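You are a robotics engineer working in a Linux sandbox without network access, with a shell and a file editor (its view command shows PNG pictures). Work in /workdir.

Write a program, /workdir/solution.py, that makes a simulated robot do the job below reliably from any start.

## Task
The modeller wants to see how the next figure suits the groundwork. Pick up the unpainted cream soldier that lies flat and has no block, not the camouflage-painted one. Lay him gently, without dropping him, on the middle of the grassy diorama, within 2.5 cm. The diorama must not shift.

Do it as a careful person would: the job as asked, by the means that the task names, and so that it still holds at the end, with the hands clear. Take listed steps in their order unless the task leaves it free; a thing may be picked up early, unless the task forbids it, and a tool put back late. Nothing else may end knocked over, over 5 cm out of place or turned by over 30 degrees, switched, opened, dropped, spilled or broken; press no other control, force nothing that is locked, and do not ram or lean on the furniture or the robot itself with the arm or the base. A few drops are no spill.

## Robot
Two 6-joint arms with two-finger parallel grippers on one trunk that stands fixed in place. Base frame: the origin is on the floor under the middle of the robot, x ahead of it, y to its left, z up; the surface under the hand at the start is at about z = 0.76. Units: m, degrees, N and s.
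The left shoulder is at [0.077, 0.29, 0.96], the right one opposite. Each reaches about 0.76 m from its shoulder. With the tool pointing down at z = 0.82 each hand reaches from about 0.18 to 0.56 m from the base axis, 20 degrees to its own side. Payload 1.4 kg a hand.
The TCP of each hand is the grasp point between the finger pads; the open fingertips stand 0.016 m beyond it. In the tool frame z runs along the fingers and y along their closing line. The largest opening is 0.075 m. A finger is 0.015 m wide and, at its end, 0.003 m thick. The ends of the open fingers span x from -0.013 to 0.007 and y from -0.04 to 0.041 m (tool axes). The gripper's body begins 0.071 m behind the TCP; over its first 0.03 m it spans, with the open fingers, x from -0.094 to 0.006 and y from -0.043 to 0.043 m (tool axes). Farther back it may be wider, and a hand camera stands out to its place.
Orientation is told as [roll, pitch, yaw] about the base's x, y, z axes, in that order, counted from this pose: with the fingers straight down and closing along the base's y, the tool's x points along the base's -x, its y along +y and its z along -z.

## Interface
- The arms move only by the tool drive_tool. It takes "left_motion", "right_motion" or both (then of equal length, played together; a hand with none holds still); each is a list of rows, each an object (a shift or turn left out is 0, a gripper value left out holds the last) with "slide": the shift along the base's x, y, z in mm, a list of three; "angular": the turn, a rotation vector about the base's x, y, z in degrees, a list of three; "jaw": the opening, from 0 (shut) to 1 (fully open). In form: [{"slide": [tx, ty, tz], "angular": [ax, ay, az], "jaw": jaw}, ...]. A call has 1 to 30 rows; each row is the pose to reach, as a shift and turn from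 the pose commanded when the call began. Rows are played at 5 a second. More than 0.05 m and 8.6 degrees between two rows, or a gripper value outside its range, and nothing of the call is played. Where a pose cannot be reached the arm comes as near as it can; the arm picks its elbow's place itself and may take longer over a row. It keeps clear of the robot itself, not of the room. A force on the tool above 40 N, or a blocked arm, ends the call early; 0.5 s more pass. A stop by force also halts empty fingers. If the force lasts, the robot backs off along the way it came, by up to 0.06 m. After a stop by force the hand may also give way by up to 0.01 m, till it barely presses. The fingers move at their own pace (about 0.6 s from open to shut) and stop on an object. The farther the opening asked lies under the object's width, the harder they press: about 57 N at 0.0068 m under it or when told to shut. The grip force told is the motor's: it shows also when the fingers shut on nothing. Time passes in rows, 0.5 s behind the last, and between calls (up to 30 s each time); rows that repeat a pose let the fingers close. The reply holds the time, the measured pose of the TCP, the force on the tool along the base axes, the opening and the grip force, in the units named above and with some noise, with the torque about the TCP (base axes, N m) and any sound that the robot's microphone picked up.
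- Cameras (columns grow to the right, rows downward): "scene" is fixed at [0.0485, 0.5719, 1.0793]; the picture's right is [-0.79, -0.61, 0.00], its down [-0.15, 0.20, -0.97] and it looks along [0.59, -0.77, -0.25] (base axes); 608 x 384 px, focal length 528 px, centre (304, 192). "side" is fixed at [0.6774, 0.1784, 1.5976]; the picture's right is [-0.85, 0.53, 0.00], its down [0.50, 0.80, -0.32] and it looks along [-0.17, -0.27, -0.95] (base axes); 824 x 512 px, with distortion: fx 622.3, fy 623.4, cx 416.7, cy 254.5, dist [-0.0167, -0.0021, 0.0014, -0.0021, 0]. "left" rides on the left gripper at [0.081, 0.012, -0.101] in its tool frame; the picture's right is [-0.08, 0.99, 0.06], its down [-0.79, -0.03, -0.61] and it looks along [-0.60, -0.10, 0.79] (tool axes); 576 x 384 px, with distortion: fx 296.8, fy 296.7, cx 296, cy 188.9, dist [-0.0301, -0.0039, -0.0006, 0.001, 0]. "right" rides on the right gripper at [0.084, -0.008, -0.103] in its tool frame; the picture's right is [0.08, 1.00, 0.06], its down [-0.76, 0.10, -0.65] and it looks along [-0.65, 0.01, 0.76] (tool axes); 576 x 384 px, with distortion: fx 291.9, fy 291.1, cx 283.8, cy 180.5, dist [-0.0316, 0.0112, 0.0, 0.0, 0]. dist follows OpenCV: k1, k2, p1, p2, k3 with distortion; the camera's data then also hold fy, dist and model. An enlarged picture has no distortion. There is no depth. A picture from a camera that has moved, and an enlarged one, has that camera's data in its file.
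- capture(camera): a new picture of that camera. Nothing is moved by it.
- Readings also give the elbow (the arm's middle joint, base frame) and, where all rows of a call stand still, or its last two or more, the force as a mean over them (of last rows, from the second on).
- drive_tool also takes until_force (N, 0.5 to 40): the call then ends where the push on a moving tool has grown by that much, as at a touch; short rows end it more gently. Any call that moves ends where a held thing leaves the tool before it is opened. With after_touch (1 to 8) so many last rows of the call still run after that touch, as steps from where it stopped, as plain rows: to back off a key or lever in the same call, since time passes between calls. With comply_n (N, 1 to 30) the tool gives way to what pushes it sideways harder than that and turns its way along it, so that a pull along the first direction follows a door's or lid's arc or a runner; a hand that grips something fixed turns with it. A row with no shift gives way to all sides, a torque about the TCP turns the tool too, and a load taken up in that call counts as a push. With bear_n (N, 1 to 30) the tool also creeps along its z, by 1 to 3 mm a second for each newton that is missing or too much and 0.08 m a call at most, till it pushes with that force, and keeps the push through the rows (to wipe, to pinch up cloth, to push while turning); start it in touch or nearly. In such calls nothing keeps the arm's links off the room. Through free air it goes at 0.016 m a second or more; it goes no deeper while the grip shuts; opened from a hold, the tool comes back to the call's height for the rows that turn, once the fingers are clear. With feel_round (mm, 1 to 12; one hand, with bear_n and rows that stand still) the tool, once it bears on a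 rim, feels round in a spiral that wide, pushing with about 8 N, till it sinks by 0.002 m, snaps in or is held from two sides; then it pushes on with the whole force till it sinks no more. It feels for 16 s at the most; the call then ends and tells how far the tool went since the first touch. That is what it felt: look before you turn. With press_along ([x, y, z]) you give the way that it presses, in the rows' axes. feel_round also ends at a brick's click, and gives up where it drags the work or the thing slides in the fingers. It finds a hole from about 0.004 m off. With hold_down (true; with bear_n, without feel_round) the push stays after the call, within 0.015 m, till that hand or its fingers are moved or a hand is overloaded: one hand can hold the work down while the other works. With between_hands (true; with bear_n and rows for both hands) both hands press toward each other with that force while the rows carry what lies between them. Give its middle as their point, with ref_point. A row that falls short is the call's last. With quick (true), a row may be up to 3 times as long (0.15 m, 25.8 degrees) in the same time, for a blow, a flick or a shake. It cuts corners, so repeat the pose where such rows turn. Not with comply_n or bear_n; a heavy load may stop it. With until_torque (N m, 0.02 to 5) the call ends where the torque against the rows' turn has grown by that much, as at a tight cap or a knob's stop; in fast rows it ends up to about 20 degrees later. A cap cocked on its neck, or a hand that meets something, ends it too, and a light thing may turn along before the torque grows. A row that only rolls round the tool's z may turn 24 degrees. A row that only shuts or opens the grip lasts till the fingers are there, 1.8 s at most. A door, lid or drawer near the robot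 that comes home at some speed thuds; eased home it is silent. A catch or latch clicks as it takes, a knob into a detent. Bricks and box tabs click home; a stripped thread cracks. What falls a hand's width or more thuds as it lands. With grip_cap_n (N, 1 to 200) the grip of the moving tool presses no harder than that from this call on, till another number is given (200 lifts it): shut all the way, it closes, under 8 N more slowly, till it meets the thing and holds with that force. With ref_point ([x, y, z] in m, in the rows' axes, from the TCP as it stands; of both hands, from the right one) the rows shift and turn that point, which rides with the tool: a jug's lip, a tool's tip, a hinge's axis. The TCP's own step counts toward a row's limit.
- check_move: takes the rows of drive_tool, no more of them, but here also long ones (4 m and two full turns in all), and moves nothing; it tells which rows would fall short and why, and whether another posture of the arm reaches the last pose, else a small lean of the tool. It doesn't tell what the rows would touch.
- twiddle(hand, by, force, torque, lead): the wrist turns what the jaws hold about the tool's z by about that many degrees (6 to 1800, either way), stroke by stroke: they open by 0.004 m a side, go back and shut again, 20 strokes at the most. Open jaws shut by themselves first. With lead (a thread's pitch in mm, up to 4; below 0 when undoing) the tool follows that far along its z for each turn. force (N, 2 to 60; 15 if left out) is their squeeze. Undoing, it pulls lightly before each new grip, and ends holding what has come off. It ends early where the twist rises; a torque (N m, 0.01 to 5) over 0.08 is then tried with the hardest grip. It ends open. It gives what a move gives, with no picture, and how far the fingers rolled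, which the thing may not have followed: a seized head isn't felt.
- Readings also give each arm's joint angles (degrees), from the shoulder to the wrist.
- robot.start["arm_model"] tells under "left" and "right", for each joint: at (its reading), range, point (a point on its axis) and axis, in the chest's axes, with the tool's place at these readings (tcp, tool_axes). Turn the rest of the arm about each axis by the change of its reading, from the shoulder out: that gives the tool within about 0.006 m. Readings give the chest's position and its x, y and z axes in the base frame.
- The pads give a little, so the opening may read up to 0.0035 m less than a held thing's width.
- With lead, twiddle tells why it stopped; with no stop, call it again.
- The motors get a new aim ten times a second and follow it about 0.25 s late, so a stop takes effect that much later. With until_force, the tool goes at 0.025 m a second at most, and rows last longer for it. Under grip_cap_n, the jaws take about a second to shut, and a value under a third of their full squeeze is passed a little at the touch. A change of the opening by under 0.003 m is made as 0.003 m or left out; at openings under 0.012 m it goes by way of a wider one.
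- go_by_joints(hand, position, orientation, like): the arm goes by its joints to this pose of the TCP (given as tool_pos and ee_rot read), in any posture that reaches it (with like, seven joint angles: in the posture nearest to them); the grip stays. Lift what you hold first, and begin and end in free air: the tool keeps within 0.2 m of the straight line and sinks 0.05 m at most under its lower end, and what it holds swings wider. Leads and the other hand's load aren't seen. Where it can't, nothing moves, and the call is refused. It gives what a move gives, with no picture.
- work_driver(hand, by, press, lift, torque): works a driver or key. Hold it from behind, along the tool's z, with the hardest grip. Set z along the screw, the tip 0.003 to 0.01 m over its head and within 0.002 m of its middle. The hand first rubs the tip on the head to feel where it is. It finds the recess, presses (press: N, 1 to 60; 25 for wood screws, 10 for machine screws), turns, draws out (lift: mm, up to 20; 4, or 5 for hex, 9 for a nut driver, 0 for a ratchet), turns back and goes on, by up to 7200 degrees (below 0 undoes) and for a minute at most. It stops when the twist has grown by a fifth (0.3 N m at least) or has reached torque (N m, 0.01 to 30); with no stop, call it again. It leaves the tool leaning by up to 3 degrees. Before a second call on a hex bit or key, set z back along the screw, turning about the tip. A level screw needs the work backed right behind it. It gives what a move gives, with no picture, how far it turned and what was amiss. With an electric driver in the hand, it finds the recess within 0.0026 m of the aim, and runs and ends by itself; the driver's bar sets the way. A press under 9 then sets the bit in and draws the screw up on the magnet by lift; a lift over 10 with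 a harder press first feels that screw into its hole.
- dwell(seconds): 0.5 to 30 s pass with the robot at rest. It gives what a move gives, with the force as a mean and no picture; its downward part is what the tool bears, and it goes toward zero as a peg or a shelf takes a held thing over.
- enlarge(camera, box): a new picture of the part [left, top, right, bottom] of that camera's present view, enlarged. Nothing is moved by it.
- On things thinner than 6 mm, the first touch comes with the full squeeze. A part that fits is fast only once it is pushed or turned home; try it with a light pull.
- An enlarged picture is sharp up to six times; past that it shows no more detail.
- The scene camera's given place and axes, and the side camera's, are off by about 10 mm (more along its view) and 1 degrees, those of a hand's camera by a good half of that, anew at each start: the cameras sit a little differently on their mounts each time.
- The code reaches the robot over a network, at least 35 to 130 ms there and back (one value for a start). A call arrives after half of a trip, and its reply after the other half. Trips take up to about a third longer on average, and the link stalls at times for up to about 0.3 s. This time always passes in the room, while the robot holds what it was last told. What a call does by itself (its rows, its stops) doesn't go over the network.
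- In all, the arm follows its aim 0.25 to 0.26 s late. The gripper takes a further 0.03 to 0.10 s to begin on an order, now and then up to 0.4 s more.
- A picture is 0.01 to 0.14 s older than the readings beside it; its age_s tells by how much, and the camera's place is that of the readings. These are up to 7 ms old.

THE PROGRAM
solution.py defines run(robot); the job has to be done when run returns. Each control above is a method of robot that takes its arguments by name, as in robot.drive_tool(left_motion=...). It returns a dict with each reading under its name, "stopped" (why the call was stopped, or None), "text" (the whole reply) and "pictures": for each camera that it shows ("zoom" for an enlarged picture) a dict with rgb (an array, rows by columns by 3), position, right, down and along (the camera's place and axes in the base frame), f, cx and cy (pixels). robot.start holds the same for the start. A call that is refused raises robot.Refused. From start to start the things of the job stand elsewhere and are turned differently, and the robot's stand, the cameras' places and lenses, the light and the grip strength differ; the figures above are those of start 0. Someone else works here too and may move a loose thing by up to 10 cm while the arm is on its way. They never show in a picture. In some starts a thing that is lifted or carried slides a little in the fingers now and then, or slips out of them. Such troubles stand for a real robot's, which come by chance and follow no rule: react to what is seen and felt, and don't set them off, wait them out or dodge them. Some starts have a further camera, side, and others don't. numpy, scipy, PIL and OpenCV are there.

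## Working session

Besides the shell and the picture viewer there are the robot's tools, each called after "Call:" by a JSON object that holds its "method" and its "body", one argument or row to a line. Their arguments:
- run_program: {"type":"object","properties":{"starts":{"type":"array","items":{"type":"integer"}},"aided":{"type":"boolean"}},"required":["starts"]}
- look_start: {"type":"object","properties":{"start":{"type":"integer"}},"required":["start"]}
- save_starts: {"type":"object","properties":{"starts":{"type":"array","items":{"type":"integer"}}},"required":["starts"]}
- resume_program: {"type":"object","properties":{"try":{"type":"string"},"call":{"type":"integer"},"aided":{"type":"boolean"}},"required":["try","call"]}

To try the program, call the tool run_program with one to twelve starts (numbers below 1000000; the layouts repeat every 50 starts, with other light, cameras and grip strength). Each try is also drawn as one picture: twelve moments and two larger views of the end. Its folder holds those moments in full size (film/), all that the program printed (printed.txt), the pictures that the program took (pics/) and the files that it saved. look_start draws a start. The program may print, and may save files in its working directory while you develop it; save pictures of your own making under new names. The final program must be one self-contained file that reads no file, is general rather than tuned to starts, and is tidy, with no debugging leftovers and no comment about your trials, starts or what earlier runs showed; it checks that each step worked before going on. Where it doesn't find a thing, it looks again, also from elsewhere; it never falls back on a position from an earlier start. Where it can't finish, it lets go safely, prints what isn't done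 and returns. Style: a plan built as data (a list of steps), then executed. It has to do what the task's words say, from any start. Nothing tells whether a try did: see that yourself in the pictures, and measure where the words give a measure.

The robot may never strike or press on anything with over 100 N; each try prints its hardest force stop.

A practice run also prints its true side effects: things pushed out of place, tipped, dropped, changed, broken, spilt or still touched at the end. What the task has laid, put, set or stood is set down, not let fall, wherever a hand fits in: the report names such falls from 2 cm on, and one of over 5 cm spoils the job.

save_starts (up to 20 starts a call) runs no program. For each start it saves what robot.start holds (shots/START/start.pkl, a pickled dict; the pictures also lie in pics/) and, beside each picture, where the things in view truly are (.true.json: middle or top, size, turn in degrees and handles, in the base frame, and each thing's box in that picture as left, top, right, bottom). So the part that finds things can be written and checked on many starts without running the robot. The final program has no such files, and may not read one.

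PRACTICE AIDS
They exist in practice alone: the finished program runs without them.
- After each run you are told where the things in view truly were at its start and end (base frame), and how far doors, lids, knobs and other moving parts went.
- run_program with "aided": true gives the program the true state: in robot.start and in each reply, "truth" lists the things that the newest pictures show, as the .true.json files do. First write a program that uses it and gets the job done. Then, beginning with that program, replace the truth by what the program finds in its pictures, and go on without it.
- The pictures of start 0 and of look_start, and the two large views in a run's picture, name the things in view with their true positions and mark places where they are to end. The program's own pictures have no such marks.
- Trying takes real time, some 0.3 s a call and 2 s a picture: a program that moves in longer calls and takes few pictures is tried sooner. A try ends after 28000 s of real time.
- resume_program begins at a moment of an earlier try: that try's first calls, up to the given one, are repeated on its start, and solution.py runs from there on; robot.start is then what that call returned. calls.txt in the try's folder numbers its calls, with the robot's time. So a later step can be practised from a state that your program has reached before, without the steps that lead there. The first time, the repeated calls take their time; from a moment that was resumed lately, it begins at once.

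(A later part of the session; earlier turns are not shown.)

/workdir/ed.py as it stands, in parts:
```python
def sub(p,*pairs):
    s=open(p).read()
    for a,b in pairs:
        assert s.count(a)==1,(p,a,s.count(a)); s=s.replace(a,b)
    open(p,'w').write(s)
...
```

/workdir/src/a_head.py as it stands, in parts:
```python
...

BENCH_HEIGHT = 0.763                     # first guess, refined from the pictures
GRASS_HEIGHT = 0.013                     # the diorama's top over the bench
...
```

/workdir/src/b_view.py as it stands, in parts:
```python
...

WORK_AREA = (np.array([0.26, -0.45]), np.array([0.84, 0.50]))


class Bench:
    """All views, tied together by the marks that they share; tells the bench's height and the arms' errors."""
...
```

```bash
cd /workdir && python - <<'E'
from ed import *
sub('src/b_view.py',('''WORK_AREA = (np.array([0.26, -0.45]), np.array([0.84, 0.50]))


''',''))
sub('src/a_head.py',('''BENCH_HEIGHT = 0.763 ''','''WORK_AREA = (np.array([0.26, -0.45]), np.array([0.84, 0.50]))
BENCH_HEIGHT = 0.763 '''))
E
./mk.sh final; sed -n 1,62p solution.py
```

```text
"""Lay the unpainted soldier on the middle of the grassy diorama.

The arms' readings are centimetres and degrees off, so every hand camera is
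first matched to its own fingertips, and all pictures are tied together by what
they show of the bench. The plan is a list of steps; each step checks its result.
"""
from dataclasses import dataclass, replace
from typing import Callable

import cv2
import numpy as np
from scipy import ndimage, optimize
from scipy.spatial.transform import Rotation

HANDS = ("right", "left")
SIDE = {"left": 1.0, "right": -1.0}
OTHER = {"left": "right", "right": "left"}
UP = np.array([0.0, 0.0, 1.0])
POINTING_DOWN = np.diag([-1.0, 1.0, -1.0])
JOINTS = [0, 1, 3, 4, 5, 6]              # the third reading is no real joint
LEAST_ELBOW = 36.0                       # a straighter elbow is hard to steer
EASY_ELBOW = 62.0                        # from this bend on the arm moves without jerks
FULL_OPENING = 0.075
TIP = np.array([0.004, 0.0, 0.016])      # camera-side corner of the fingertips, tool axes
FRICTION = np.array([0.2, 0.68, 0.38, 0.3, 0.27, 0.35])       # degrees that each joint trails its command
TOUCH_LAG = 0.0045                       # a sinking hand that trails by this much more has touched
DRIFT = 0.002                            # so far a sinking hand drifts away from its shoulder

WORK_AREA = (np.array([0.26, -0.45]), np.array([0.84, 0.50]))
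BENCH_HEIGHT = 0.763                     # first guess, refined from the pictures
GRASS_HEIGHT = 0.013                     # the diorama's top over the bench
RIM_HEIGHT = 0.0095
DIORAMA_SIZE = (0.255, 0.182)
BODY_HEIGHT = 0.005                      # the lying soldier's outline over the surface
FLANK_HEIGHTS = (0.004, 0.008)           # TIP over the surface while the fingers close in on him
GRIP_HEIGHTS = (0.001, 0.0037)           # and while they grip: higher, he rolls; lower, they pinch the towel
WAIST, THIGHS = 0.006, -0.012            # from his hips towards the head
TUFT_HEIGHT = 0.0015                     # he rests on the grass this far over its mean top
HOVER_HEIGHT = 0.038                     # low, so that a slip is no long fall
LEANS = (28, 32, 36, 39, 42)             # with much more, the hand camera would touch the bench
LEAN_COSTS = np.array([0, 2, 6, 11, 18])
GRIP_FORCE = 15
FINGER_BOX = [118, 80, 458, 307]         # the part of a hand camera's picture that shows the fingertips
LEAST_TIES = 15                          # marks that a view has to share with the others
PATIENCE = 10                            # failed steps before giving up
LIKENESS = 0.675                         # how well the soldier's outline has to fit
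SURE_LIKENESS = 0.78                     # with this fit there is no need to look further
ON_THE_MIDDLE = 0.021                    # the 2.5 cm asked for, less what the pictures may be off

# Hand poses as (x, y, z, yaw, lean). Each later pair is for looking again from elsewhere.
BARE_SPOTS = [{"left": (0.245, 0.20, 0.915, 0, -5), "right": (0.245, -0.20, 0.915, 0, -5)},
              {"left": (0.27, 0.30, 0.90, 0, -5), "right": (0.27, -0.10, 0.90, 0, -5)},
              {"left": (0.30, 0.12, 0.88, 0, -10), "right": (0.30, -0.28, 0.88, 0, -10)}]
LOOKOUTS = [{"left": (0.31, 0.20, 1.075, 0, 16), "right": (0.35, -0.13, 1.035, 0, 15)},
            {"left": (0.32, 0.14, 1.04, -20, 14), "right": (0.33, -0.24, 1.03, 15, 20)},
            {"left": (0.25, 0.24, 1.03, -10, 12), "right": (0.25, -0.12, 1.00, 5, 6)}]

# The soldier on his back as strokes (start, end, radius) in mm: along him towards the head, and across.
STROKES = [((-28, -5.7), (0, -3.6), 2.4), ((-28, 5.5), (0, 2.2), 2.5),          # legs
           ((2, -1), (16, -0.5), 5.2), ((22, 0.6), (26, 0.8), 3.2),             # trunk and head
           ((-2, 6.8), (14, 5.3), 2.0),                                         # hanging arm
           ((18, -4.5), (17.5, -13), 2.7), ((17.5, -13), (28, -19), 2.0)]       # raised arm
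```

Call:
{"method": "run_program", "body": {
  "starts": [10001,10102,10203,10304,10406,10508,10610,10712,10814,10916,11018,11120]
}}

```text
start 10001: the program ran to its end; ended at 138 s after 66 calls; force stops 0; side effects: none; picture: runs/026_start10001/film.png
truly, at the start (base frame, m): unpainted figurine middle [0.553, -0.091, 0.764], turned -83.0 degrees; grassy diorama middle [0.535, 0.152, 0.768], turned 86.0 degrees; water warmer switch middle [0.48, -0.51, 0.778], turned to -7.0 degrees (shut -7.0, open 7.0); decal water dish middle [0.506, -0.41, 0.77], turned -128.0 degrees; red round paint brush middle [0.484, 0.298, 0.759], turned 5.0 degrees; water warmer middle [0.53, -0.531, 0.766], turned -85.0 degrees; blue mop dusting brush middle [0.482, 0.323, 0.761], turned 5.0 degrees; black flat pigment brush middle [0.48, 0.348, 0.76], turned 4.0 degrees; blue paper towel middle [0.557, -0.047, 0.76], its own corners [[0.411, 0.218, 0.76], [0.455, -0.332, 0.76], [0.685, -0.314, 0.76], [0.67, 0.239, 0.76]], 100% lying open; mixing cup middle [0.595, -0.384, 0.775], turned -97.0 degrees; yellow liner brush middle [0.46, 0.408, 0.759], turned -10.0 degrees; green craft mat middle [0.632, -0.014, 0.758], turned -85.0 degrees; sand decal sheet middle [0.55, -0.185, 0.76], its own corners [[0.479, -0.136, 0.76], [0.487, -0.242, 0.76], [0.624, -0.231, 0.76], [0.616, -0.14, 0.76]], 100% lying open; square beech plinth middle [0.57, -0.681, 0.767], turned -68.0 degrees; camouflaged figurine middle [0.639, -0.105, 0.791], turned -125.0 degrees; dark earth jar lid middle [0.705, 0.037, 0.796], turned -78.0 degrees
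truly, at the end (base frame, m): unpainted figurine middle [0.538, 0.152, 0.779], turned -46.0 degrees; grassy diorama middle [0.535, 0.152, 0.768], turned 86.0 degrees; sand decal sheet middle [0.55, -0.185, 0.76], its own corners [[0.479, -0.136, 0.76], [0.487, -0.242, 0.76], [0.624, -0.231, 0.76], [0.616, -0.14, 0.76]], 100% lying open; blue paper towel middle [0.557, -0.047, 0.76], its own corners [[0.41, 0.218, 0.76], [0.455, -0.332, 0.76], [0.685, -0.314, 0.76], [0.67, 0.239, 0.76]], 100% lying open; green decal sheet middle [0.578, -0.195, 0.761], its own corners [[0.499, -0.137, 0.762], [0.509, -0.263, 0.761], [0.658, -0.251, 0.761], [0.648, -0.125, 0.761]], 100% lying open; red round paint brush middle [0.484, 0.298, 0.759], turned 5.0 degrees; camouflaged figurine middle [0.639, -0.105, 0.791], turned -125.0 degrees; blue mop dusting brush middle [0.482, 0.323, 0.761], turned 5.0 degrees; black flat pigment brush middle [0.48, 0.348, 0.76], turned 4.0 degrees; tank crew box lid middle [0.719, -0.137, 0.865], turned to -0.0 degrees (shut 0.0, open 170.0); yellow liner brush middle [0.46, 0.408, 0.759], turned -10.0 degrees; green craft mat middle [0.632, -0.014, 0.758], turned -85.0 degrees; decal water dish middle [0.506, -0.41, 0.77], turned -128.0 degrees; rust jar lid middle [0.705, -0.05, 0.796], turned -83.0 degrees; tank crew box middle [0.721, -0.138, 0.812], turned -100.0 degrees; right turret hatch middle [0.526, 0.492, 0.825], turned to -0.0 degrees (shut 0.0, open 110.0)
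truly, parts that move: water warmer switch turns from -7 (shut) to 7 (open) degrees: -7 at the start, -7 to -7 on the way, -7 at the end; right turret hatch turns from 0 (shut) to 110 (open) degrees: -0 at the start, -0 to -0 on the way, -0 at the end; tank turret turns from 0 (shut) to 90 (open) degrees: -0 at the start, -0 to -0 on the way, -0 at the end; tank crew box lid turns from 0 (shut) to 170 (open) degrees: -0 at the start, -0 to -0 on the way, -0 at the end; left turret hatch turns from 0 (shut) to 110 (open) degrees: -0 at the start, -0 to -0 on the way, -0 at the end
The soldier lies 0.3 cm from the middle of the diorama.

start 10102: the program ran to its end; ended at 131 s after 66 calls; force stops 0; side effects: none; picture: runs/026_start10102/film.png
truly, at the start (base frame, m): unpainted figurine middle [0.553, -0.01, 0.763], turned -81.0 degrees; grassy diorama middle [0.494, 0.21, 0.766], turned 137.0 degrees; water warmer switch middle [0.494, -0.432, 0.777], turned to -7.0 degrees (shut -7.0, open 7.0); decal water dish middle [0.47, -0.33, 0.768], turned -57.0 degrees; water warmer middle [0.546, -0.451, 0.765], turned -84.0 degrees; square beech plinth middle [0.613, -0.575, 0.766], turned -63.0 degrees; mixing cup middle [0.603, -0.329, 0.773], turned -124.0 degrees; sanding block middle [0.544, -0.708, 0.77], turned 6.0 degrees; red round paint brush middle [0.449, 0.374, 0.758], turned 7.0 degrees; wooden stirrer middle [0.659, -0.312, 0.756], turned -46.0 degrees; blue mop dusting brush middle [0.469, 0.401, 0.759], turned 6.0 degrees; blue paper towel middle [0.556, 0.033, 0.758], its own corners [[0.401, 0.293, 0.758], [0.463, -0.255, 0.758], [0.693, -0.229, 0.758], [0.66, 0.323, 0.758]], 100% lying open; spray button middle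 [0.622, -0.774, 0.882], slid to -0.0 (shut 0.0, open 0.003); black flat pigment brush middle [0.466, 0.426, 0.758], turned 5.0 degrees; yellow liner brush middle [0.405, 0.468, 0.757], turned -8.0 degrees; primer spray can middle [0.622, -0.774, 0.814], turned -84.0 degrees
truly, at the end (base frame, m): unpainted figurine middle [0.495, 0.208, 0.777], turned -90.0 degrees; grassy diorama middle [0.494, 0.21, 0.766], turned 137.0 degrees; sand decal sheet middle [0.553, -0.105, 0.759], its own corners [[0.481, -0.058, 0.759], [0.493, -0.164, 0.759], [0.629, -0.149, 0.759], [0.619, -0.058, 0.759]], 100% lying open; decal water dish middle [0.47, -0.33, 0.768], turned -57.0 degrees; green decal sheet middle [0.582, -0.113, 0.759], its own corners [[0.501, -0.059, 0.76], [0.515, -0.184, 0.76], [0.664, -0.167, 0.76], [0.649, -0.042, 0.76]], 100% lying open; red round paint brush middle [0.449, 0.374, 0.758], turned 7.0 degrees; blue paper towel middle [0.556, 0.033, 0.758], its own corners [[0.401, 0.293, 0.758], [0.463, -0.255, 0.758], [0.693, -0.229, 0.758], [0.66, 0.323, 0.758]], 100% lying open; camouflaged figurine middle [0.64, -0.022, 0.79], turned -123.0 degrees; blue mop dusting brush middle [0.469, 0.401, 0.759], turned 6.0 degrees; black flat pigment brush middle [0.466, 0.426, 0.758], turned 5.0 degrees; yellow liner brush middle [0.405, 0.468, 0.757], turned -8.0 degrees; tank crew box lid middle [0.721, -0.051, 0.865], turned to -0.0 degrees (shut 0.0, open 170.0); mixing cup middle [0.603, -0.329, 0.773], turned -124.0 degrees; water warmer switch middle [0.494, -0.432, 0.777], turned to -7.0 degrees (shut -7.0, open 7.0)
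truly, parts that move: water warmer switch turns from -7 (shut) to 7 (open) degrees: -7 at the start, -7 to -7 on the way, -7 at the end; spray button slides from 0 (shut) to 3 (open) mm: -0 at the start, -0 to -0 on the way, -0 at the end; tank crew box lid turns from 0 (shut) to 170 (open) degrees: -0 at the start, -0 to -0 on the way, -0 at the end
The soldier lies 0.1 cm from the middle of the diorama.

start 10203: the program ran to its end; ended at 143 s after 73 calls; force stops 0; side effects: none; picture: runs/026_start10203/film.png
truly, at the start (base frame, m): unpainted figurine middle [0.538, -0.043, 0.775], turned -81.0 degrees; grassy diorama middle [0.526, 0.217, 0.778], turned 10.0 degrees; water warmer switch middle [0.476, -0.464, 0.789], turned to -7.0 degrees (shut -7.0, open 7.0); decal water dish middle [0.456, -0.356, 0.78], turned -64.0 degrees; water warmer middle [0.527, -0.483, 0.777], turned -84.0 degrees; square beech plinth middle [0.582, -0.618, 0.778], turned -45.0 degrees; red round paint brush middle [0.46, 0.344, 0.77], turned 7.0 degrees; mixing cup middle [0.617, -0.322, 0.785], turned -71.0 degrees; blue mop dusting brush middle [0.457, 0.369, 0.771], turned 6.0 degrees; sanding block middle [0.524, -0.74, 0.782], turned 6.0 degrees; black flat pigment brush middle [0.455, 0.394, 0.77], turned 5.0 degrees; wooden stirrer middle [0.658, -0.344, 0.768], turned -72.0 degrees; blue paper towel middle [0.541, 0.001, 0.77], its own corners [[0.389, 0.262, 0.77], [0.446, -0.287, 0.77], [0.677, -0.262, 0.77], [0.648, 0.29, 0.77]], 100% lying open; yellow liner brush middle [0.419, 0.448, 0.769], turned -18.0 degrees; green craft mat middle [0.616, 0.036, 0.768], turned -84.0 degrees; sand decal sheet middle [0.538, -0.137, 0.771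], its own corners [[0.465, -0.09, 0.771], [0.477, -0.196, 0.771], [0.613, -0.182, 0.771], [0.603, -0.091, 0.771]], 100% lying open
truly, at the end (base frame, m): unpainted figurine middle [0.529, 0.214, 0.789], turned -90.0 degrees; grassy diorama middle [0.526, 0.217, 0.778], turned 10.0 degrees; sand decal sheet middle [0.538, -0.137, 0.771], its own corners [[0.465, -0.09, 0.771], [0.477, -0.196, 0.771], [0.613, -0.182, 0.771], [0.603, -0.09, 0.771]], 100% lying open; green decal sheet middle [0.566, -0.146, 0.771], its own corners [[0.486, -0.091, 0.772], [0.499, -0.216, 0.772], [0.647, -0.2, 0.772], [0.634, -0.075, 0.772]], 100% lying open; blue paper towel middle [0.541, 0.001, 0.77], its own corners [[0.389, 0.262, 0.77], [0.446, -0.286, 0.77], [0.677, -0.262, 0.77], [0.648, 0.29, 0.77]], 100% lying open; decal water dish middle [0.456, -0.356, 0.78], turned -64.0 degrees; red round paint brush middle [0.46, 0.344, 0.77], turned 7.0 degrees; camouflaged figurine middle [0.625, -0.055, 0.802], turned -123.0 degrees; blue mop dusting brush middle [0.457, 0.369, 0.771], turned 6.0 degrees; black flat pigment brush middle [0.455, 0.394, 0.77], turned 5.0 degrees; tank crew box lid middle [0.706, -0.085, 0.88], turned to -0.0 degrees (shut 0.0, open 170.0); yellow liner brush middle [0.419, 0.448, 0.769], turned -18.0 degrees; green craft mat middle [0.616, 0.036, 0.768], turned -84.0 degrees; mixing cup middle [0.617, -0.322, 0.785], turned -71.0 degrees; tank crew box middle [0.708, -0.086, 0.825], turned -99.0 degrees; rust jar lid middle [0.69, 0.002, 0.807], turned -82.0 degrees
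truly, parts that move: water warmer switch turns from -7 (shut) to 7 (open) degrees: -7 at the start, -7 to -7 on the way, -7 at the end; tank crew box lid turns from 0 (shut) to 170 (open) degrees: -0 at the start, -0 to -0 on the way, -0 at the end
The soldier lies 0.3 cm from the middle of the diorama.

start 10304: the program ran to its end; ended at 133 s after 69 calls; force stops 0; side effects: none; picture: runs/026_start10304/film.png
truly, at the start (base frame, m): unpainted figurine middle [0.57, -0.089, 0.775], turned -83.0 degrees; grassy diorama middle [0.531, 0.082, 0.778], turned 0.0 degrees; red round paint brush middle [0.503, 0.3, 0.77], turned 5.0 degrees; sand decal sheet middle [0.567, -0.184, 0.771], its own corners [[0.496, -0.134, 0.771], [0.505, -0.241, 0.771], [0.641, -0.23, 0.771], [0.634, -0.139, 0.771]], 100% lying open; blue mop dusting brush middle [0.501, 0.325, 0.771], turned 4.0 degrees; black flat pigment brush middle [0.499, 0.349, 0.77], turned 3.0 degrees; green decal sheet middle [0.596, -0.194, 0.771], its own corners [[0.517, -0.136, 0.772], [0.526, -0.261, 0.772], [0.675, -0.25, 0.771], [0.666, -0.124, 0.771]], 100% lying open; yellow liner brush middle [0.497, 0.374, 0.769], turned 4.0 degrees; decal water dish middle [0.47, -0.407, 0.78], turned -109.0 degrees; blue paper towel middle [0.575, -0.046, 0.77], its own corners [[0.429, 0.22, 0.77], [0.472, -0.331, 0.77], [0.703, -0.313, 0.77], [0.689, 0.24, 0.77]], 100% lying open; camouflaged figurine middle [0.657, -0.104, 0.802], turned -125.0 degrees; tank turret middle [0.498, 0.487, 0.824], turned to -0.0 degrees (shut 0.0, open 90.0); model tank middle [0.499, 0.486, 0.788], turned -17.0 degrees; tank barrel middle [0.573, 0.464, 0.824], turned to -0.0 degrees (shut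 0.0, open 20.0); mixing cup middle [0.589, -0.427, 0.785], turned -100.0 degrees; green craft mat middle [0.65, -0.013, 0.768], turned -86.0 degrees
truly, at the end (base frame, m): unpainted figurine middle [0.529, 0.081, 0.789], turned -51.0 degrees; grassy diorama middle [0.531, 0.082, 0.778], turned 0.0 degrees; sand decal sheet middle [0.567, -0.184, 0.771], its own corners [[0.496, -0.134, 0.771], [0.505, -0.241, 0.771], [0.641, -0.23, 0.771], [0.634, -0.139, 0.771]], 100% lying open; blue paper towel middle [0.575, -0.046, 0.77], its own corners [[0.429, 0.22, 0.77], [0.472, -0.331, 0.77], [0.703, -0.313, 0.77], [0.689, 0.24, 0.77]], 100% lying open; red round paint brush middle [0.503, 0.3, 0.77], turned 5.0 degrees; green decal sheet middle [0.596, -0.194, 0.771], its own corners [[0.517, -0.136, 0.772], [0.526, -0.261, 0.772], [0.675, -0.25, 0.771], [0.666, -0.124, 0.771]], 100% lying open; blue mop dusting brush middle [0.501, 0.325, 0.771], turned 4.0 degrees; black flat pigment brush middle [0.499, 0.349, 0.77], turned 3.0 degrees; yellow liner brush middle [0.497, 0.374, 0.769], turned 4.0 degrees; camouflaged figurine middle [0.657, -0.104, 0.802], turned -125.0 degrees; decal water dish middle [0.47, -0.407, 0.78], turned -109.0 degrees; tank crew box lid middle [0.737, -0.137, 0.886], turned to -0.0 degrees (shut 0.0, open 170.0); tank turret middle [0.498, 0.487, 0.824], turned to -0.0 degrees (shut 0.0, open 90.0); green craft mat middle [0.65, -0.013, 0.768], turned -86.0 degrees; model tank middle [0.499, 0.486, 0.788], turned -17.0 degrees
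truly, parts that move: tank turret turns from 0 (shut) to 90 (open) degrees: -0 at the start, -0 to -0 on the way, -0 at the end; tank barrel turns from 0 (shut) to 20 (open) degrees: -0 at the start, -0 to -0 on the way, -0 at the end; water warmer switch turns from -7 (shut) to 7 (open) degrees: -7 at the start, -7 to -7 on the way, -7 at the end; tank crew box lid turns from 0 (shut) to 170 (open) degrees: -0 at the start, -0 to -0 on the way, -0 at the end; right turret hatch turns from 0 (shut) to 110 (open) degrees: -0 at the start, -0 to -0 on the way, -0 at the end; left turret hatch turns from 0 (shut) to 110 (open) degrees: -0 at the start, -0 to -0 on the way, -0 at the end
The soldier lies 0.2 cm from the middle of the diorama.

start 10406: the program ran to its end; ended at 141 s after 76 calls; force stops 0; side effects: none; picture: runs/026_start10406/film.png
truly, at the start (base frame, m): unpainted figurine middle [0.517, -0.175, 0.764], turned -89.0 degrees; grassy diorama middle [0.515, 0.011, 0.767], turned 0.0 degrees; sand decal sheet middle [0.503, -0.269, 0.76], its own corners [[0.439, -0.211, 0.76], [0.435, -0.318, 0.76], [0.572, -0.323, 0.76], [0.575, -0.232, 0.76]], 100% lying open; red round paint brush middle [0.494, 0.219, 0.759], turned -1.0 degrees; green decal sheet middle [0.53, -0.281, 0.76], its own corners [[0.458, -0.215, 0.761], [0.454, -0.341, 0.761], [0.603, -0.346, 0.761], [0.608, -0.22, 0.761]], 100% lying open; blue paper towel middle [0.526, -0.132, 0.76], its own corners [[0.412, 0.148, 0.76], [0.392, -0.404, 0.76], [0.623, -0.412, 0.76], [0.672, 0.139, 0.76]], 100% lying open; blue mop dusting brush middle [0.478, 0.241, 0.761], turned 1.0 degrees; black flat pigment brush middle [0.496, 0.269, 0.76], turned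 -3.0 degrees; camouflaged figurine middle [0.602, -0.199, 0.791], turned -131.0 degrees; yellow liner brush middle [0.478, 0.295, 0.759], turned -3.0 degrees; decal water dish middle [0.353, -0.481, 0.77], turned -74.0 degrees; green craft mat middle [0.605, -0.108, 0.758], turned -92.0 degrees; tank crew box lid middle [0.677, -0.241, 0.872], turned to -0.0 degrees (shut 0.0, open 170.0); mixing cup middle [0.505, -0.481, 0.775], turned -132.0 degrees; tank crew box middle [0.679, -0.241, 0.816], turned -107.0 degrees; right turret hatch middle [0.549, 0.362, 0.825], turned to -0.0 degrees (shut 0.0, open 110.0)
truly, at the end (base frame, m): unpainted figurine middle [0.515, 0.005, 0.777], turned -56.0 degrees; grassy diorama middle [0.515, 0.011, 0.767], turned 0.0 degrees; blue paper towel middle [0.526, -0.132, 0.76], its own corners [[0.412, 0.148, 0.76], [0.392, -0.404, 0.76], [0.623, -0.412, 0.76], [0.672, 0.139, 0.76]], 100% lying open; sand decal sheet middle [0.503, -0.269, 0.76], its own corners [[0.439, -0.211, 0.76], [0.435, -0.318, 0.76], [0.572, -0.323, 0.76], [0.575, -0.232, 0.76]], 100% lying open; blue mop dusting brush middle [0.478, 0.241, 0.761], turned 1.0 degrees; red round paint brush middle [0.494, 0.219, 0.759], turned -1.0 degrees; yellow liner brush middle [0.478, 0.295, 0.759], turned -3.0 degrees; black flat pigment brush middle [0.496, 0.269, 0.76], turned -3.0 degrees; camouflaged figurine middle [0.602, -0.199, 0.791], turned -131.0 degrees; green decal sheet middle [0.53, -0.281, 0.76], its own corners [[0.458, -0.215, 0.761], [0.454, -0.341, 0.761], [0.603, -0.346, 0.761], [0.608, -0.22, 0.761]], 100% lying open; right turret hatch middle [0.549, 0.362, 0.825], turned to -0.0 degrees (shut 0.0, open 110.0); green craft mat middle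 [0.605, -0.108, 0.758], turned -92.0 degrees; left turret hatch middle [0.548, 0.394, 0.825], turned to -0.0 degrees (shut 0.0, open 110.0); tank crew box lid middle [0.677, -0.241, 0.872], turned to -0.0 degrees (shut 0.0, open 170.0); tank turret middle [0.553, 0.379, 0.814], turned to -0.0 degrees (shut 0.0, open 90.0); model tank middle [0.553, 0.378, 0.778], turned 1.0 degrees
truly, parts that move: tank crew box lid turns from 0 (shut) to 170 (open) degrees: -0 at the start, -0 to -0 on the way, -0 at the end; right turret hatch turns from 0 (shut) to 110 (open) degrees: -0 at the start, -0 to -0 on the way, -0 at the end; tank turret turns from 0 (shut) to 90 (open) degrees: -0 at the start, -0 to -0 on the way, -0 at the end; left turret hatch turns from 0 (shut) to 110 (open) degrees: -0 at the start, -0 to -0 on the way, -0 at the end
The soldier lies 0.6 cm from the middle of the diorama.

start 10508: the program ran to its end; ended at 138 s after 70 calls; force stops 0; side effects: none; picture: runs/026_start10508/film.png
truly, at the start (base frame, m): unpainted figurine middle [0.526, -0.189, 0.767], turned -90.0 degrees; grassy diorama middle [0.47, 0.06, 0.769], turned -94.0 degrees; red round paint brush middle [0.509, 0.206, 0.761], turned -2.0 degrees; blue mop dusting brush middle [0.514, 0.249, 0.763], turned -12.0 degrees; sand decal sheet middle [0.51, -0.282, 0.762], its own corners [[0.447, -0.224, 0.762], [0.441, -0.331, 0.762], [0.578, -0.338, 0.762], [0.583, -0.246, 0.762]], 100% lying open; black flat pigment brush middle [0.538, 0.281, 0.762], turned -10.0 degrees; blue paper towel middle [0.535, -0.146, 0.762], its own corners [[0.425, 0.136, 0.762], [0.397, -0.415, 0.762], [0.628, -0.427, 0.762], [0.685, 0.123, 0.762]], 100%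 lying open; green decal sheet middle [0.537, -0.295, 0.762], its own corners [[0.466, -0.228, 0.763], [0.46, -0.354, 0.763], [0.609, -0.361, 0.763], [0.616, -0.236, 0.763]], 100% lying open; yellow liner brush middle [0.506, 0.345, 0.761], turned -28.0 degrees; camouflaged figurine middle [0.61, -0.214, 0.793], turned -132.0 degrees; green craft mat middle [0.615, -0.124, 0.76], turned -93.0 degrees; tank crew box lid middle [0.685, -0.257, 0.873], turned to -0.0 degrees (shut 0.0, open 170.0); right turret hatch middle [0.604, 0.402, 0.827], turned to -0.0 degrees (shut 0.0, open 110.0); decal water dish middle [0.447, -0.489, 0.772], turned -61.0 degrees; rust jar lid middle [0.682, -0.168, 0.798], turned -91.0 degrees; tank crew box middle [0.686, -0.257, 0.817], turned -108.0 degrees
truly, at the end (base frame, m): unpainted figurine middle [0.472, 0.063, 0.781], turned -51.0 degrees; grassy diorama middle [0.47, 0.06, 0.769], turned -94.0 degrees; blue paper towel middle [0.535, -0.146, 0.762], its own corners [[0.425, 0.136, 0.762], [0.397, -0.415, 0.762], [0.628, -0.427, 0.762], [0.685, 0.123, 0.762]], 100% lying open; sand decal sheet middle [0.51, -0.282, 0.762], its own corners [[0.447, -0.224, 0.762], [0.441, -0.331, 0.762], [0.578, -0.338, 0.762], [0.583, -0.246, 0.762]], 100% lying open; red round paint brush middle [0.509, 0.206, 0.761], turned -2.0 degrees; camouflaged figurine middle [0.61, -0.214, 0.793], turned -132.0 degrees; green decal sheet middle [0.537, -0.295, 0.762], its own corners [[0.466, -0.228, 0.763], [0.46, -0.354, 0.763], [0.609, -0.361, 0.763], [0.616, -0.236, 0.763]], 100% lying open; blue mop dusting brush middle [0.514, 0.249, 0.763], turned -12.0 degrees; green craft mat middle [0.615, -0.124, 0.76], turned -93.0 degrees; black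 flat pigment brush middle [0.538, 0.281, 0.762], turned -10.0 degrees; tank crew box lid middle [0.685, -0.257, 0.873], turned to -0.0 degrees (shut 0.0, open 170.0); yellow liner brush middle [0.506, 0.345, 0.761], turned -28.0 degrees; rust jar lid middle [0.682, -0.168, 0.798], turned -91.0 degrees; dry mud jar lid middle [0.689, -0.129, 0.798], turned -96.0 degrees; dark earth jar lid middle [0.693, -0.082, 0.798], turned -86.0 degrees; tank crew box middle [0.686, -0.257, 0.817], turned -108.0 degrees
truly, parts that move: tank crew box lid turns from 0 (shut) to 170 (open) degrees: -0 at the start, -0 to -0 on the way, -0 at the end; right turret hatch turns from 0 (shut) to 110 (open) degrees: -0 at the start, -0 to -0 on the way, -0 at the end; tank turret turns from 0 (shut) to 90 (open) degrees: -0 at the start, -0 to -0 on the way, -0 at the end; turntable switch turns from -7 (shut) to 7 (open) degrees: -7 at the start, -7 to -7 on the way, -7 at the end
The soldier lies 0.2 cm from the middle of the diorama.

start 10610: the program ran to its end; ended at 135 s after 69 calls; force stops 0; side effects: none; picture: runs/026_start10610/film.png
truly, at the start (base frame, m): unpainted figurine middle [0.516, -0.128, 0.765], turned -91.0 degrees; grassy diorama middle [0.526, 0.057, 0.768], turned 88.0 degrees; sand decal sheet middle [0.499, -0.222, 0.761], its own corners [[0.436, -0.162, 0.761], [0.429, -0.269, 0.761], [0.566, -0.278, 0.761], [0.572, -0.187, 0.761]], 100% lying open; green decal sheet middle [0.526, -0.235, 0.761], its own corners [[0.456, -0.167, 0.762], [0.447, -0.292, 0.762], [0.596, -0.302, 0.761], [0.605, -0.177, 0.761]], 100% lying open; blue paper towel middle [0.526, -0.086, 0.76], its own corners [[0.42, 0.198, 0.76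], [0.384, -0.353, 0.76], [0.615, -0.368, 0.76], [0.68, 0.18, 0.76]], 100% lying open; camouflaged figurine middle [0.6, -0.155, 0.792], turned -133.0 degrees; red round paint brush middle [0.504, 0.266, 0.76], turned -3.0 degrees; decal water dish middle [0.422, -0.442, 0.77], turned -133.0 degrees; blue mop dusting brush middle [0.525, 0.289, 0.761], turned -2.0 degrees; tank crew box lid middle [0.674, -0.199, 0.869], turned to -0.0 degrees (shut 0.0, open 170.0); mixing cup middle [0.532, -0.42, 0.775], turned -74.0 degrees; green craft mat middle [0.606, -0.065, 0.758], turned -94.0 degrees; yellow liner brush middle [0.461, 0.371, 0.759], turned 0.0 degrees; black flat pigment brush middle [0.527, 0.334, 0.76], turned -5.0 degrees; tank crew box middle [0.675, -0.2, 0.814], turned -108.0 degrees; rust jar lid middle [0.672, -0.11, 0.797], turned -92.0 degrees
truly, at the end (base frame, m): unpainted figurine middle [0.526, 0.055, 0.779], turned -55.0 degrees; grassy diorama middle [0.526, 0.057, 0.768], turned 88.0 degrees; sand decal sheet middle [0.499, -0.222, 0.761], its own corners [[0.436, -0.162, 0.761], [0.429, -0.269, 0.761], [0.566, -0.278, 0.761], [0.572, -0.187, 0.761]], 100% lying open; blue paper towel middle [0.526, -0.086, 0.76], its own corners [[0.42, 0.198, 0.76], [0.384, -0.353, 0.76], [0.615, -0.368, 0.76], [0.68, 0.18, 0.76]], 100% lying open; green decal sheet middle [0.526, -0.235, 0.761], its own corners [[0.456, -0.167, 0.762], [0.447, -0.292, 0.762], [0.596, -0.302, 0.761], [0.605, -0.177, 0.761]], 100% lying open; camouflaged figurine middle [0.6, -0.155, 0.792], turned -133.0 degrees; tank crew box lid middle [0.674, -0.199, 0.869], turned to -0.0 degrees (shut 0.0, open 170.0); red round paint brush middle [0.504, 0.266, 0.76], turned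 -3.0 degrees; yellow liner brush middle [0.461, 0.371, 0.759], turned 0.0 degrees; green craft mat middle [0.606, -0.065, 0.758], turned -94.0 degrees; blue mop dusting brush middle [0.525, 0.289, 0.761], turned -2.0 degrees; black flat pigment brush middle [0.527, 0.334, 0.76], turned -5.0 degrees; rust jar lid middle [0.672, -0.11, 0.797], turned -92.0 degrees; tank crew box middle [0.675, -0.2, 0.814], turned -108.0 degrees; dry mud jar lid middle [0.679, -0.071, 0.797], turned -97.0 degrees; rust pigment jar middle [0.674, -0.111, 0.776], turned -92.0 degrees
truly, parts that move: tank crew box lid turns from 0 (shut) to 170 (open) degrees: -0 at the start, -0 to -0 on the way, -0 at the end; right turret hatch turns from 0 (shut) to 110 (open) degrees: -0 at the start, -0 to -0 on the way, -0 at the end; tank turret turns from 0 (shut) to 90 (open) degrees: -0 at the start, -0 to -0 on the way, -0 at the end; left turret hatch turns from 0 (shut) to 110 (open) degrees: -0 at the start, -0 to -0 on the way, -0 at the end
The soldier lies 0.2 cm from the middle of the diorama.

start 10712: the program ran to its end; ended at 139 s after 75 calls; force stops 0; side effects: none; picture: runs/026_start10712/film.png
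truly, at the start (base frame, m): unpainted figurine middle [0.541, -0.13, 0.759], turned -92.0 degrees; grassy diorama middle [0.546, 0.099, 0.762], turned -16.0 degrees; sand decal sheet middle [0.522, -0.222, 0.754], its own corners [[0.461, -0.162, 0.754], [0.451, -0.268, 0.754], [0.588, -0.28, 0.754], [0.596, -0.189, 0.754]], 100% lying open; red round paint brush middle [0.538, 0.265, 0.753], turned -4.0 degrees; green decal sheet middle [0.549, -0.236, 0.755], its own corners [[0.48, -0.167, 0.756], [0.469, -0.292, 0.756], [0.618, -0.305, 0.755], [0.629, -0.18, 0.755]], 100% lying open; blue paper towel middle [0.552, -0.087, 0.754], its own corners [[0.452, 0.198, 0.754], [0.404, -0.351, 0.754], [0.635, -0.372, 0.754], [0.712, 0.176, 0.754]], 100% lying open; decal water dish middle [0.399, -0.423, 0.764], turned -104.0 degrees; blue mop dusting brush middle [0.54, 0.29, 0.755], turned -5.0 degrees; camouflaged figurine middle [0.624, -0.158, 0.785], turned -134.0 degrees; black flat pigment brush middle [0.586, 0.323, 0.754], turned -12.0 degrees; green craft mat middle [0.632, -0.068, 0.752], turned -95.0 degrees; yellow liner brush middle [0.551, 0.374, 0.753], turned -17.0 degrees; tank crew box lid middle [0.698, -0.203, 0.869], turned to -0.0 degrees (shut 0.0, open 170.0); mixing cup middle [0.534, -0.445, 0.769], turned -52.0 degrees; water warmer switch middle [0.399, -0.531, 0.772], turned to -7.0 degrees (shut -7.0, open 7.0)
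truly, at the end (base frame, m): unpainted figurine middle [0.545, 0.095, 0.773], turned -51.0 degrees; grassy diorama middle [0.546, 0.099, 0.762], turned -16.0 degrees; sand decal sheet middle [0.522, -0.222, 0.754], its own corners [[0.461, -0.162, 0.754], [0.451, -0.268, 0.754], [0.588, -0.28, 0.754], [0.596, -0.189, 0.754]], 100% lying open; blue paper towel middle [0.552, -0.087, 0.754], its own corners [[0.452, 0.198, 0.754], [0.404, -0.351, 0.754], [0.635, -0.372, 0.754], [0.712, 0.176, 0.754]], 100% lying open; green decal sheet middle [0.549, -0.236, 0.755], its own corners [[0.48, -0.167, 0.756], [0.469, -0.292, 0.756], [0.618, -0.305, 0.755], [0.629, -0.18, 0.755]], 100% lying open; camouflaged figurine middle [0.624, -0.158, 0.785], turned -134.0 degrees; tank crew box lid middle [0.698, -0.203, 0.869], turned to -0.0 degrees (shut 0.0, open 170.0); red round paint brush middle [0.538, 0.265, 0.753], turned -4.0 degrees; green craft mat middle [0.632, -0.068, 0.752], turned -95.0 degrees; decal water dish middle [0.399, -0.423, 0.764], turned -104.0 degrees; blue mop dusting brush middle [0.54, 0.29, 0.755], turned -5.0 degrees; tank crew box middle [0.699, -0.204, 0.812], turned -110.0 degrees; rust jar lid middle [0.698, -0.115, 0.79], turned -93.0 degrees; dry mud jar lid middle [0.706, -0.076, 0.79], turned -98.0 degrees; yellow liner brush middle [0.551, 0.374, 0.753], turned -17.0 degrees; black flat pigment brush middle [0.586, 0.323, 0.754], turned -12.0 degrees
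truly, parts that move: tank crew box lid turns from 0 (shut) to 170 (open) degrees: -0 at the start, -0 to -0 on the way, -0 at the end; water warmer switch turns from -7 (shut) to 7 (open) degrees: -7 at the start, -7 to -7 on the way, -7 at the end; right turret hatch turns from 0 (shut) to 110 (open) degrees: -0 at the start, -0 to -0 on the way, -0 at the end
The soldier lies 0.3 cm from the middle of the diorama.

start 10814: the program ran to its end; ended at 140 s after 71 calls; force stops 0; side effects: none; picture: runs/026_start10814/film.png
truly, at the start (base frame, m): unpainted figurine middle [0.553, -0.047, 0.763], turned -89.0 degrees; grassy diorama middle [0.538, 0.08, 0.766], turned 178.0 degrees; sand decal sheet middle [0.539, -0.14, 0.758], its own corners [[0.474, -0.083, 0.758], [0.47, -0.189, 0.758], [0.607, -0.195, 0.758], [0.61, -0.103, 0.758]], 100% lying open; decal water dish middle [0.411, -0.358, 0.768], turned -101.0 degrees; green decal sheet middle [0.566, -0.153, 0.759], its own corners [[0.494, -0.086, 0.76], [0.489, -0.212, 0.76], [0.638, -0.218, 0.759], [0.643, -0.092, 0.759]], 100% lying open; blue paper towel middle [0.562, -0.004, 0.758], its own corners [[0.449, 0.277, 0.758], [0.427, -0.275, 0.758], [0.658, -0.284, 0.758], [0.709, 0.266, 0.758]], 100% lying open; red round paint brush middle [0.531, 0.348, 0.757], turned -2.0 degrees; camouflaged figurine middle [0.637, -0.071, 0.789], turned -132.0 degrees; water warmer switch middle [0.43, -0.454, 0.777], turned to -7.0 degrees (shut -7.0, open 7.0); blue mop dusting brush middle [0.532, 0.373, 0.759], turned -2.0 degrees; green craft mat middle [0.641, 0.02, 0.756], turned -92.0 degrees; tank crew box lid middle [0.713, -0.113, 0.868], turned to -0.0 degrees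 (shut 0.0, open 170.0); mixing cup middle [0.599, -0.362, 0.773], turned -47.0 degrees; black flat pigment brush middle [0.573, 0.407, 0.758], turned 1.0 degrees; water warmer middle [0.478, -0.481, 0.764], turned -92.0 degrees; tank crew box middle [0.714, -0.114, 0.813], turned -107.0 degrees
truly, at the end (base frame, m): unpainted figurine middle [0.541, 0.081, 0.775], turned -53.0 degrees; grassy diorama middle [0.539, 0.081, 0.766], turned 178.0 degrees; sand decal sheet middle [0.539, -0.14, 0.758], its own corners [[0.474, -0.083, 0.758], [0.47, -0.189, 0.758], [0.607, -0.195, 0.758], [0.61, -0.103, 0.758]], 100% lying open; green decal sheet middle [0.566, -0.153, 0.759], its own corners [[0.494, -0.086, 0.76], [0.489, -0.212, 0.76], [0.638, -0.218, 0.759], [0.643, -0.092, 0.759]], 100% lying open; decal water dish middle [0.411, -0.358, 0.768], turned -101.0 degrees; blue paper towel middle [0.562, -0.004, 0.758], its own corners [[0.449, 0.277, 0.758], [0.427, -0.275, 0.758], [0.658, -0.284, 0.758], [0.709, 0.266, 0.758]], 100% lying open; camouflaged figurine middle [0.637, -0.071, 0.789], turned -132.0 degrees; tank crew box lid middle [0.713, -0.113, 0.868], turned to -0.0 degrees (shut 0.0, open 170.0); red round paint brush middle [0.531, 0.348, 0.757], turned -2.0 degrees; water warmer switch middle [0.43, -0.454, 0.777], turned to -7.0 degrees (shut -7.0, open 7.0); blue mop dusting brush middle [0.532, 0.373, 0.759], turned -2.0 degrees; tank crew box middle [0.714, -0.114, 0.813], turned -107.0 degrees; green craft mat middle [0.641, 0.02, 0.756], turned -92.0 degrees; mixing cup middle [0.599, -0.362, 0.773], turned -47.0 degrees
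truly, parts that move: water warmer switch turns from -7 (shut) to 7 (open) degrees: -7 at the start, -7 to -7 on the way, -7 at the end; tank crew box lid turns from 0 (shut) to 170 (open) degrees: -0 at the start, -0 to -0 on the way, -0 at the end
The soldier lies 0.2 cm from the middle of the diorama.

start 10916: the program ran to its end; ended at 135 s after 69 calls; force stops 0; side effects: none; picture: runs/026_start10916/film.png
truly, at the start (base frame, m): unpainted figurine middle [0.585, -0.103, 0.769], turned -83.0 degrees; grassy diorama middle [0.577, 0.117, 0.771], turned -88.0 degrees; sand decal sheet middle [0.581, -0.198, 0.764], its own corners [[0.511, -0.148, 0.764], [0.518, -0.254, 0.764], [0.654, -0.245, 0.764], [0.649, -0.154, 0.764]], 100% lying open; blue paper towel middle [0.59, -0.06, 0.764], its own corners [[0.448, 0.207, 0.764], [0.484, -0.343, 0.764], [0.715, -0.328, 0.764], [0.708, 0.224, 0.764]], 100% lying open; green decal sheet middle [0.609, -0.208, 0.764], its own corners [[0.531, -0.149, 0.765], [0.539, -0.275, 0.765], [0.688, -0.265, 0.765], [0.68, -0.14, 0.765]], 100% lying open; red round paint brush middle [0.523, 0.286, 0.763], turned 4.0 degrees; decal water dish middle [0.471, -0.417, 0.774], turned -117.0 degrees; blue mop dusting brush middle [0.521, 0.311, 0.765], turned 4.0 degrees; black flat pigment brush middle [0.519, 0.336, 0.764], turned 3.0 degrees; yellow liner brush middle [0.499, 0.361, 0.763], turned 3.0 degrees; camouflaged figurine middle [0.672, -0.119, 0.795], turned -126.0 degrees; green craft mat middle [0.666, -0.028, 0.762], turned -86.0 degrees; tank crew box lid middle [0.751, -0.153, 0.872], turned to -0.0 degrees (shut 0.0, open 170.0)
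truly, at the end (base frame, m): unpainted figurine middle [0.582, 0.121, 0.784], turned -56.0 degrees; grassy diorama middle [0.577, 0.116, 0.771], turned -88.0 degrees; sand decal sheet middle [0.581, -0.198, 0.764], its own corners [[0.511, -0.148, 0.764], [0.518, -0.254, 0.764], [0.654, -0.245, 0.764], [0.649, -0.154, 0.764]], 100% lying open; blue paper towel middle [0.59, -0.06, 0.764], its own corners [[0.448, 0.207, 0.764], [0.484, -0.343, 0.764], [0.715, -0.328, 0.764], [0.708, 0.224, 0.764]], 100% lying open; red round paint brush middle [0.523, 0.286, 0.763], turned 4.0 degrees; green decal sheet middle [0.609, -0.208, 0.764], its own corners [[0.531, -0.149, 0.765], [0.539, -0.275, 0.765], [0.688, -0.265, 0.765], [0.68, -0.14, 0.765]], 100% lying open; black flat pigment brush middle [0.519, 0.336, 0.764], turned 3.0 degrees; yellow liner brush middle [0.499, 0.361, 0.763], turned 3.0 degrees; blue mop dusting brush middle [0.521, 0.311, 0.765], turned 4.0 degrees; camouflaged figurine middle [0.672, -0.119, 0.795], turned -126.0 degrees; decal water dish middle [0.471, -0.417, 0.774], turned -117.0 degrees; green craft mat middle [0.666, -0.028, 0.762], turned -86.0 degrees; tank crew box lid middle [0.751, -0.153, 0.872], turned to -0.0 degrees (shut 0.0, open 170.0); right turret hatch middle [0.576, 0.46, 0.829], turned to -0.0 degrees (shut 0.0, open 110.0)
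truly, parts that move: tank crew box lid turns from 0 (shut) to 170 (open) degrees: -0 at the start, -0 to -0 on the way, -0 at the end; water warmer switch turns from -7 (shut) to 7 (open) degrees: -7 at the start, -7 to -7 on the way, -7 at the end; right turret hatch turns from 0 (shut) to 110 (open) degrees: -0 at the start, -0 to -0 on the way, -0 at the end; tank turret turns from 0 (shut) to 90 (open) degrees: -0 at the start, -0 to -0 on the way, -0 at the end; left turret hatch turns from 0 (shut) to 110 (open) degrees: -0 at the start, -0 to -0 on the way, -0 at the end
The soldier lies 0.7 cm from the middle of the diorama.

start 11018: the program ran to its end; ended at 139 s after 72 calls; force stops 0; side effects: none; picture: runs/026_start11018/film.png
truly, at the start (base frame, m): unpainted figurine middle [0.555, -0.155, 0.774], turned -92.0 degrees; grassy diorama middle [0.55, 0.028, 0.777], turned 100.0 degrees; sand decal sheet middle [0.538, -0.248, 0.77], its own corners [[0.475, -0.189, 0.77], [0.467, -0.295, 0.77], [0.604, -0.305, 0.77], [0.611, -0.214, 0.77]], 100% lying open; green decal sheet middle [0.564, -0.262, 0.77], its own corners [[0.495, -0.193, 0.772], [0.486, -0.319, 0.771], [0.635, -0.33, 0.771], [0.644, -0.204, 0.771]], 100% lying open; blue paper towel middle [0.566, -0.113, 0.77], its own corners [[0.463, 0.171, 0.77], [0.421, -0.379, 0.77], [0.652, -0.396, 0.77], [0.722, 0.152, 0.77]], 100% lying open; decal water dish middle [0.44, -0.469, 0.78], turned -80.0 degrees; camouflaged figurine middle [0.639, -0.183, 0.801], turned -134.0 degrees; mixing cup middle [0.533, -0.458, 0.785], turned -68.0 degrees; tank crew box lid middle [0.713, -0.228, 0.871], turned to -0.0 degrees (shut 0.0, open 170.0); green craft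 mat middle [0.646, -0.092, 0.768], turned -94.0 degrees; tank crew box middle [0.714, -0.228, 0.82], turned -109.0 degrees; red round paint brush middle [0.548, 0.239, 0.769], turned -4.0 degrees; rust jar lid middle [0.712, -0.139, 0.806], turned -92.0 degrees; rust pigment jar middle [0.714, -0.139, 0.786], turned -92.0 degrees; blue mop dusting brush middle [0.55, 0.264, 0.771], turned -4.0 degrees; dry mud jar lid middle [0.72, -0.1, 0.806], turned -97.0 degrees
truly, at the end (base frame, m): unpainted figurine middle [0.547, 0.023, 0.789], turned -53.0 degrees; grassy diorama middle [0.55, 0.028, 0.777], turned 100.0 degrees; blue paper towel middle [0.566, -0.113, 0.77], its own corners [[0.463, 0.172, 0.77], [0.421, -0.379, 0.77], [0.652, -0.396, 0.77], [0.723, 0.152, 0.77]], 100% lying open; sand decal sheet middle [0.538, -0.248, 0.77], its own corners [[0.475, -0.189, 0.77], [0.467, -0.295, 0.77], [0.604, -0.305, 0.77], [0.611, -0.214, 0.77]], 100% lying open; green decal sheet middle [0.564, -0.262, 0.77], its own corners [[0.495, -0.193, 0.772], [0.486, -0.319, 0.771], [0.635, -0.33, 0.771], [0.644, -0.204, 0.771]], 100% lying open; yellow liner brush middle [0.51, 0.345, 0.769], turned -4.0 degrees; red round paint brush middle [0.548, 0.239, 0.769], turned -4.0 degrees; camouflaged figurine middle [0.639, -0.183, 0.801], turned -134.0 degrees; blue mop dusting brush middle [0.55, 0.264, 0.771], turned -4.0 degrees; black flat pigment brush middle [0.569, 0.294, 0.77], turned -4.0 degrees; green craft mat middle [0.646, -0.092, 0.768], turned -94.0 degrees; tank crew box lid middle [0.713, -0.228, 0.871], turned to -0.0 degrees (shut 0.0, open 170.0); rust jar lid middle [0.712, -0.139, 0.806], turned -92.0 degrees; right turret hatch middle [0.599, 0.443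, 0.835], turned to -0.0 degrees (shut 0.0, open 110.0); dry mud jar lid middle [0.72, -0.1, 0.806], turned -97.0 degrees
truly, parts that move: tank crew box lid turns from 0 (shut) to 170 (open) degrees: -0 at the start, -0 to -0 on the way, -0 at the end; right turret hatch turns from 0 (shut) to 110 (open) degrees: -0 at the start, -0 to -0 on the way, -0 at the end; left turret hatch turns from 0 (shut) to 110 (open) degrees: -0 at the start, -0 to -0 on the way, -0 at the end; tank turret turns from 0 (shut) to 90 (open) degrees: -0 at the start, -0 to -0 on the way, -0 at the end
The soldier lies 0.5 cm from the middle of the diorama.

start 11120: the program ran to its end; ended at 141 s after 75 calls; force stops 0; side effects: none; picture: runs/026_start11120/film.png
truly, at the start (base frame, m): unpainted figurine middle [0.504, -0.165, 0.763], turned -94.0 degrees; grassy diorama middle [0.481, 0.022, 0.766], turned -118.0 degrees; sand decal sheet middle [0.483, -0.256, 0.759], its own corners [[0.423, -0.194, 0.759], [0.41, -0.3, 0.759], [0.547, -0.316, 0.759], [0.557, -0.225, 0.759]], 100% lying open; green decal sheet middle [0.509, -0.271, 0.759], its own corners [[0.442, -0.199, 0.76], [0.428, -0.324, 0.76], [0.576, -0.342, 0.759], [0.591, -0.217, 0.759]], 100% lying open; decal water dish middle [0.398, -0.457, 0.768], turned -104.0 degrees; blue paper towel middle [0.517, -0.122, 0.758], its own corners [[0.425, 0.166, 0.758], [0.361, -0.382, 0.758], [0.591, -0.409, 0.758], [0.684, 0.136, 0.758]], 100% lying open; camouflaged figurine middle [0.587, -0.195, 0.79], turned -136.0 degrees; mixing cup middle [0.522, -0.454, 0.773], turned -88.0 degrees; tank crew box lid middle [0.658, -0.243, 0.871], turned to -0.0 degrees (shut 0.0, open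 170.0); tank crew box middle [0.66, -0.243, 0.815], turned -111.0 degrees; green craft mat middle [0.597, -0.105, 0.756], turned -97.0 degrees; rust jar lid middle [0.662, -0.154, 0.795], turned -95.0 degrees; rust pigment jar middle [0.663, -0.154, 0.774], turned -95.0 degrees; wooden stirrer middle [0.571, -0.486, 0.756], turned -85.0 degrees; dry mud jar lid middle [0.671, -0.115, 0.795], turned -100.0 degrees; water warmer middle [0.397, -0.592, 0.765], turned -97.0 degrees
truly, at the end (base frame, m): unpainted figurine middle [0.479, 0.02, 0.776], turned -50.0 degrees; grassy diorama middle [0.481, 0.022, 0.766], turned -118.0 degrees; blue paper towel middle [0.517, -0.122, 0.758], its own corners [[0.425, 0.166, 0.758], [0.361, -0.382, 0.758], [0.591, -0.409, 0.758], [0.684, 0.136, 0.758]], 100% lying open; sand decal sheet middle [0.483, -0.256, 0.759], its own corners [[0.423, -0.194, 0.759], [0.41, -0.3, 0.759], [0.547, -0.316, 0.759], [0.557, -0.225, 0.759]], 100% lying open; camouflaged figurine middle [0.587, -0.195, 0.79], turned -136.0 degrees; green decal sheet middle [0.509, -0.271, 0.759], its own corners [[0.442, -0.199, 0.76], [0.428, -0.324, 0.76], [0.576, -0.342, 0.759], [0.591, -0.217, 0.759]], 100% lying open; tank crew box lid middle [0.658, -0.243, 0.871], turned to -0.0 degrees (shut 0.0, open 170.0); green craft mat middle [0.597, -0.105, 0.756], turned -97.0 degrees; red round paint brush middle [0.513, 0.231, 0.758], turned -6.0 degrees; black flat pigment brush middle [0.518, 0.28, 0.758], turned -8.0 degrees; blue mop dusting brush middle [0.516, 0.255, 0.759], turned -7.0 degrees; rust jar lid middle [0.662, -0.154, 0.795], turned -95.0 degrees; tank crew box middle [0.66, -0.243, 0.815], turned -111.0 degrees; dry mud jar lid middle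 [0.671, -0.115, 0.795], turned -100.0 degrees; yellow liner brush middle [0.528, 0.322, 0.757], turned -20.0 degrees; dark earth jar lid middle [0.678, -0.069, 0.795], turned -90.0 degrees
truly, parts that move: tank crew box lid turns from 0 (shut) to 170 (open) degrees: -0 at the start, -0 to -0 on the way, -0 at the end
The soldier lies 0.5 cm from the middle of the diorama.
```

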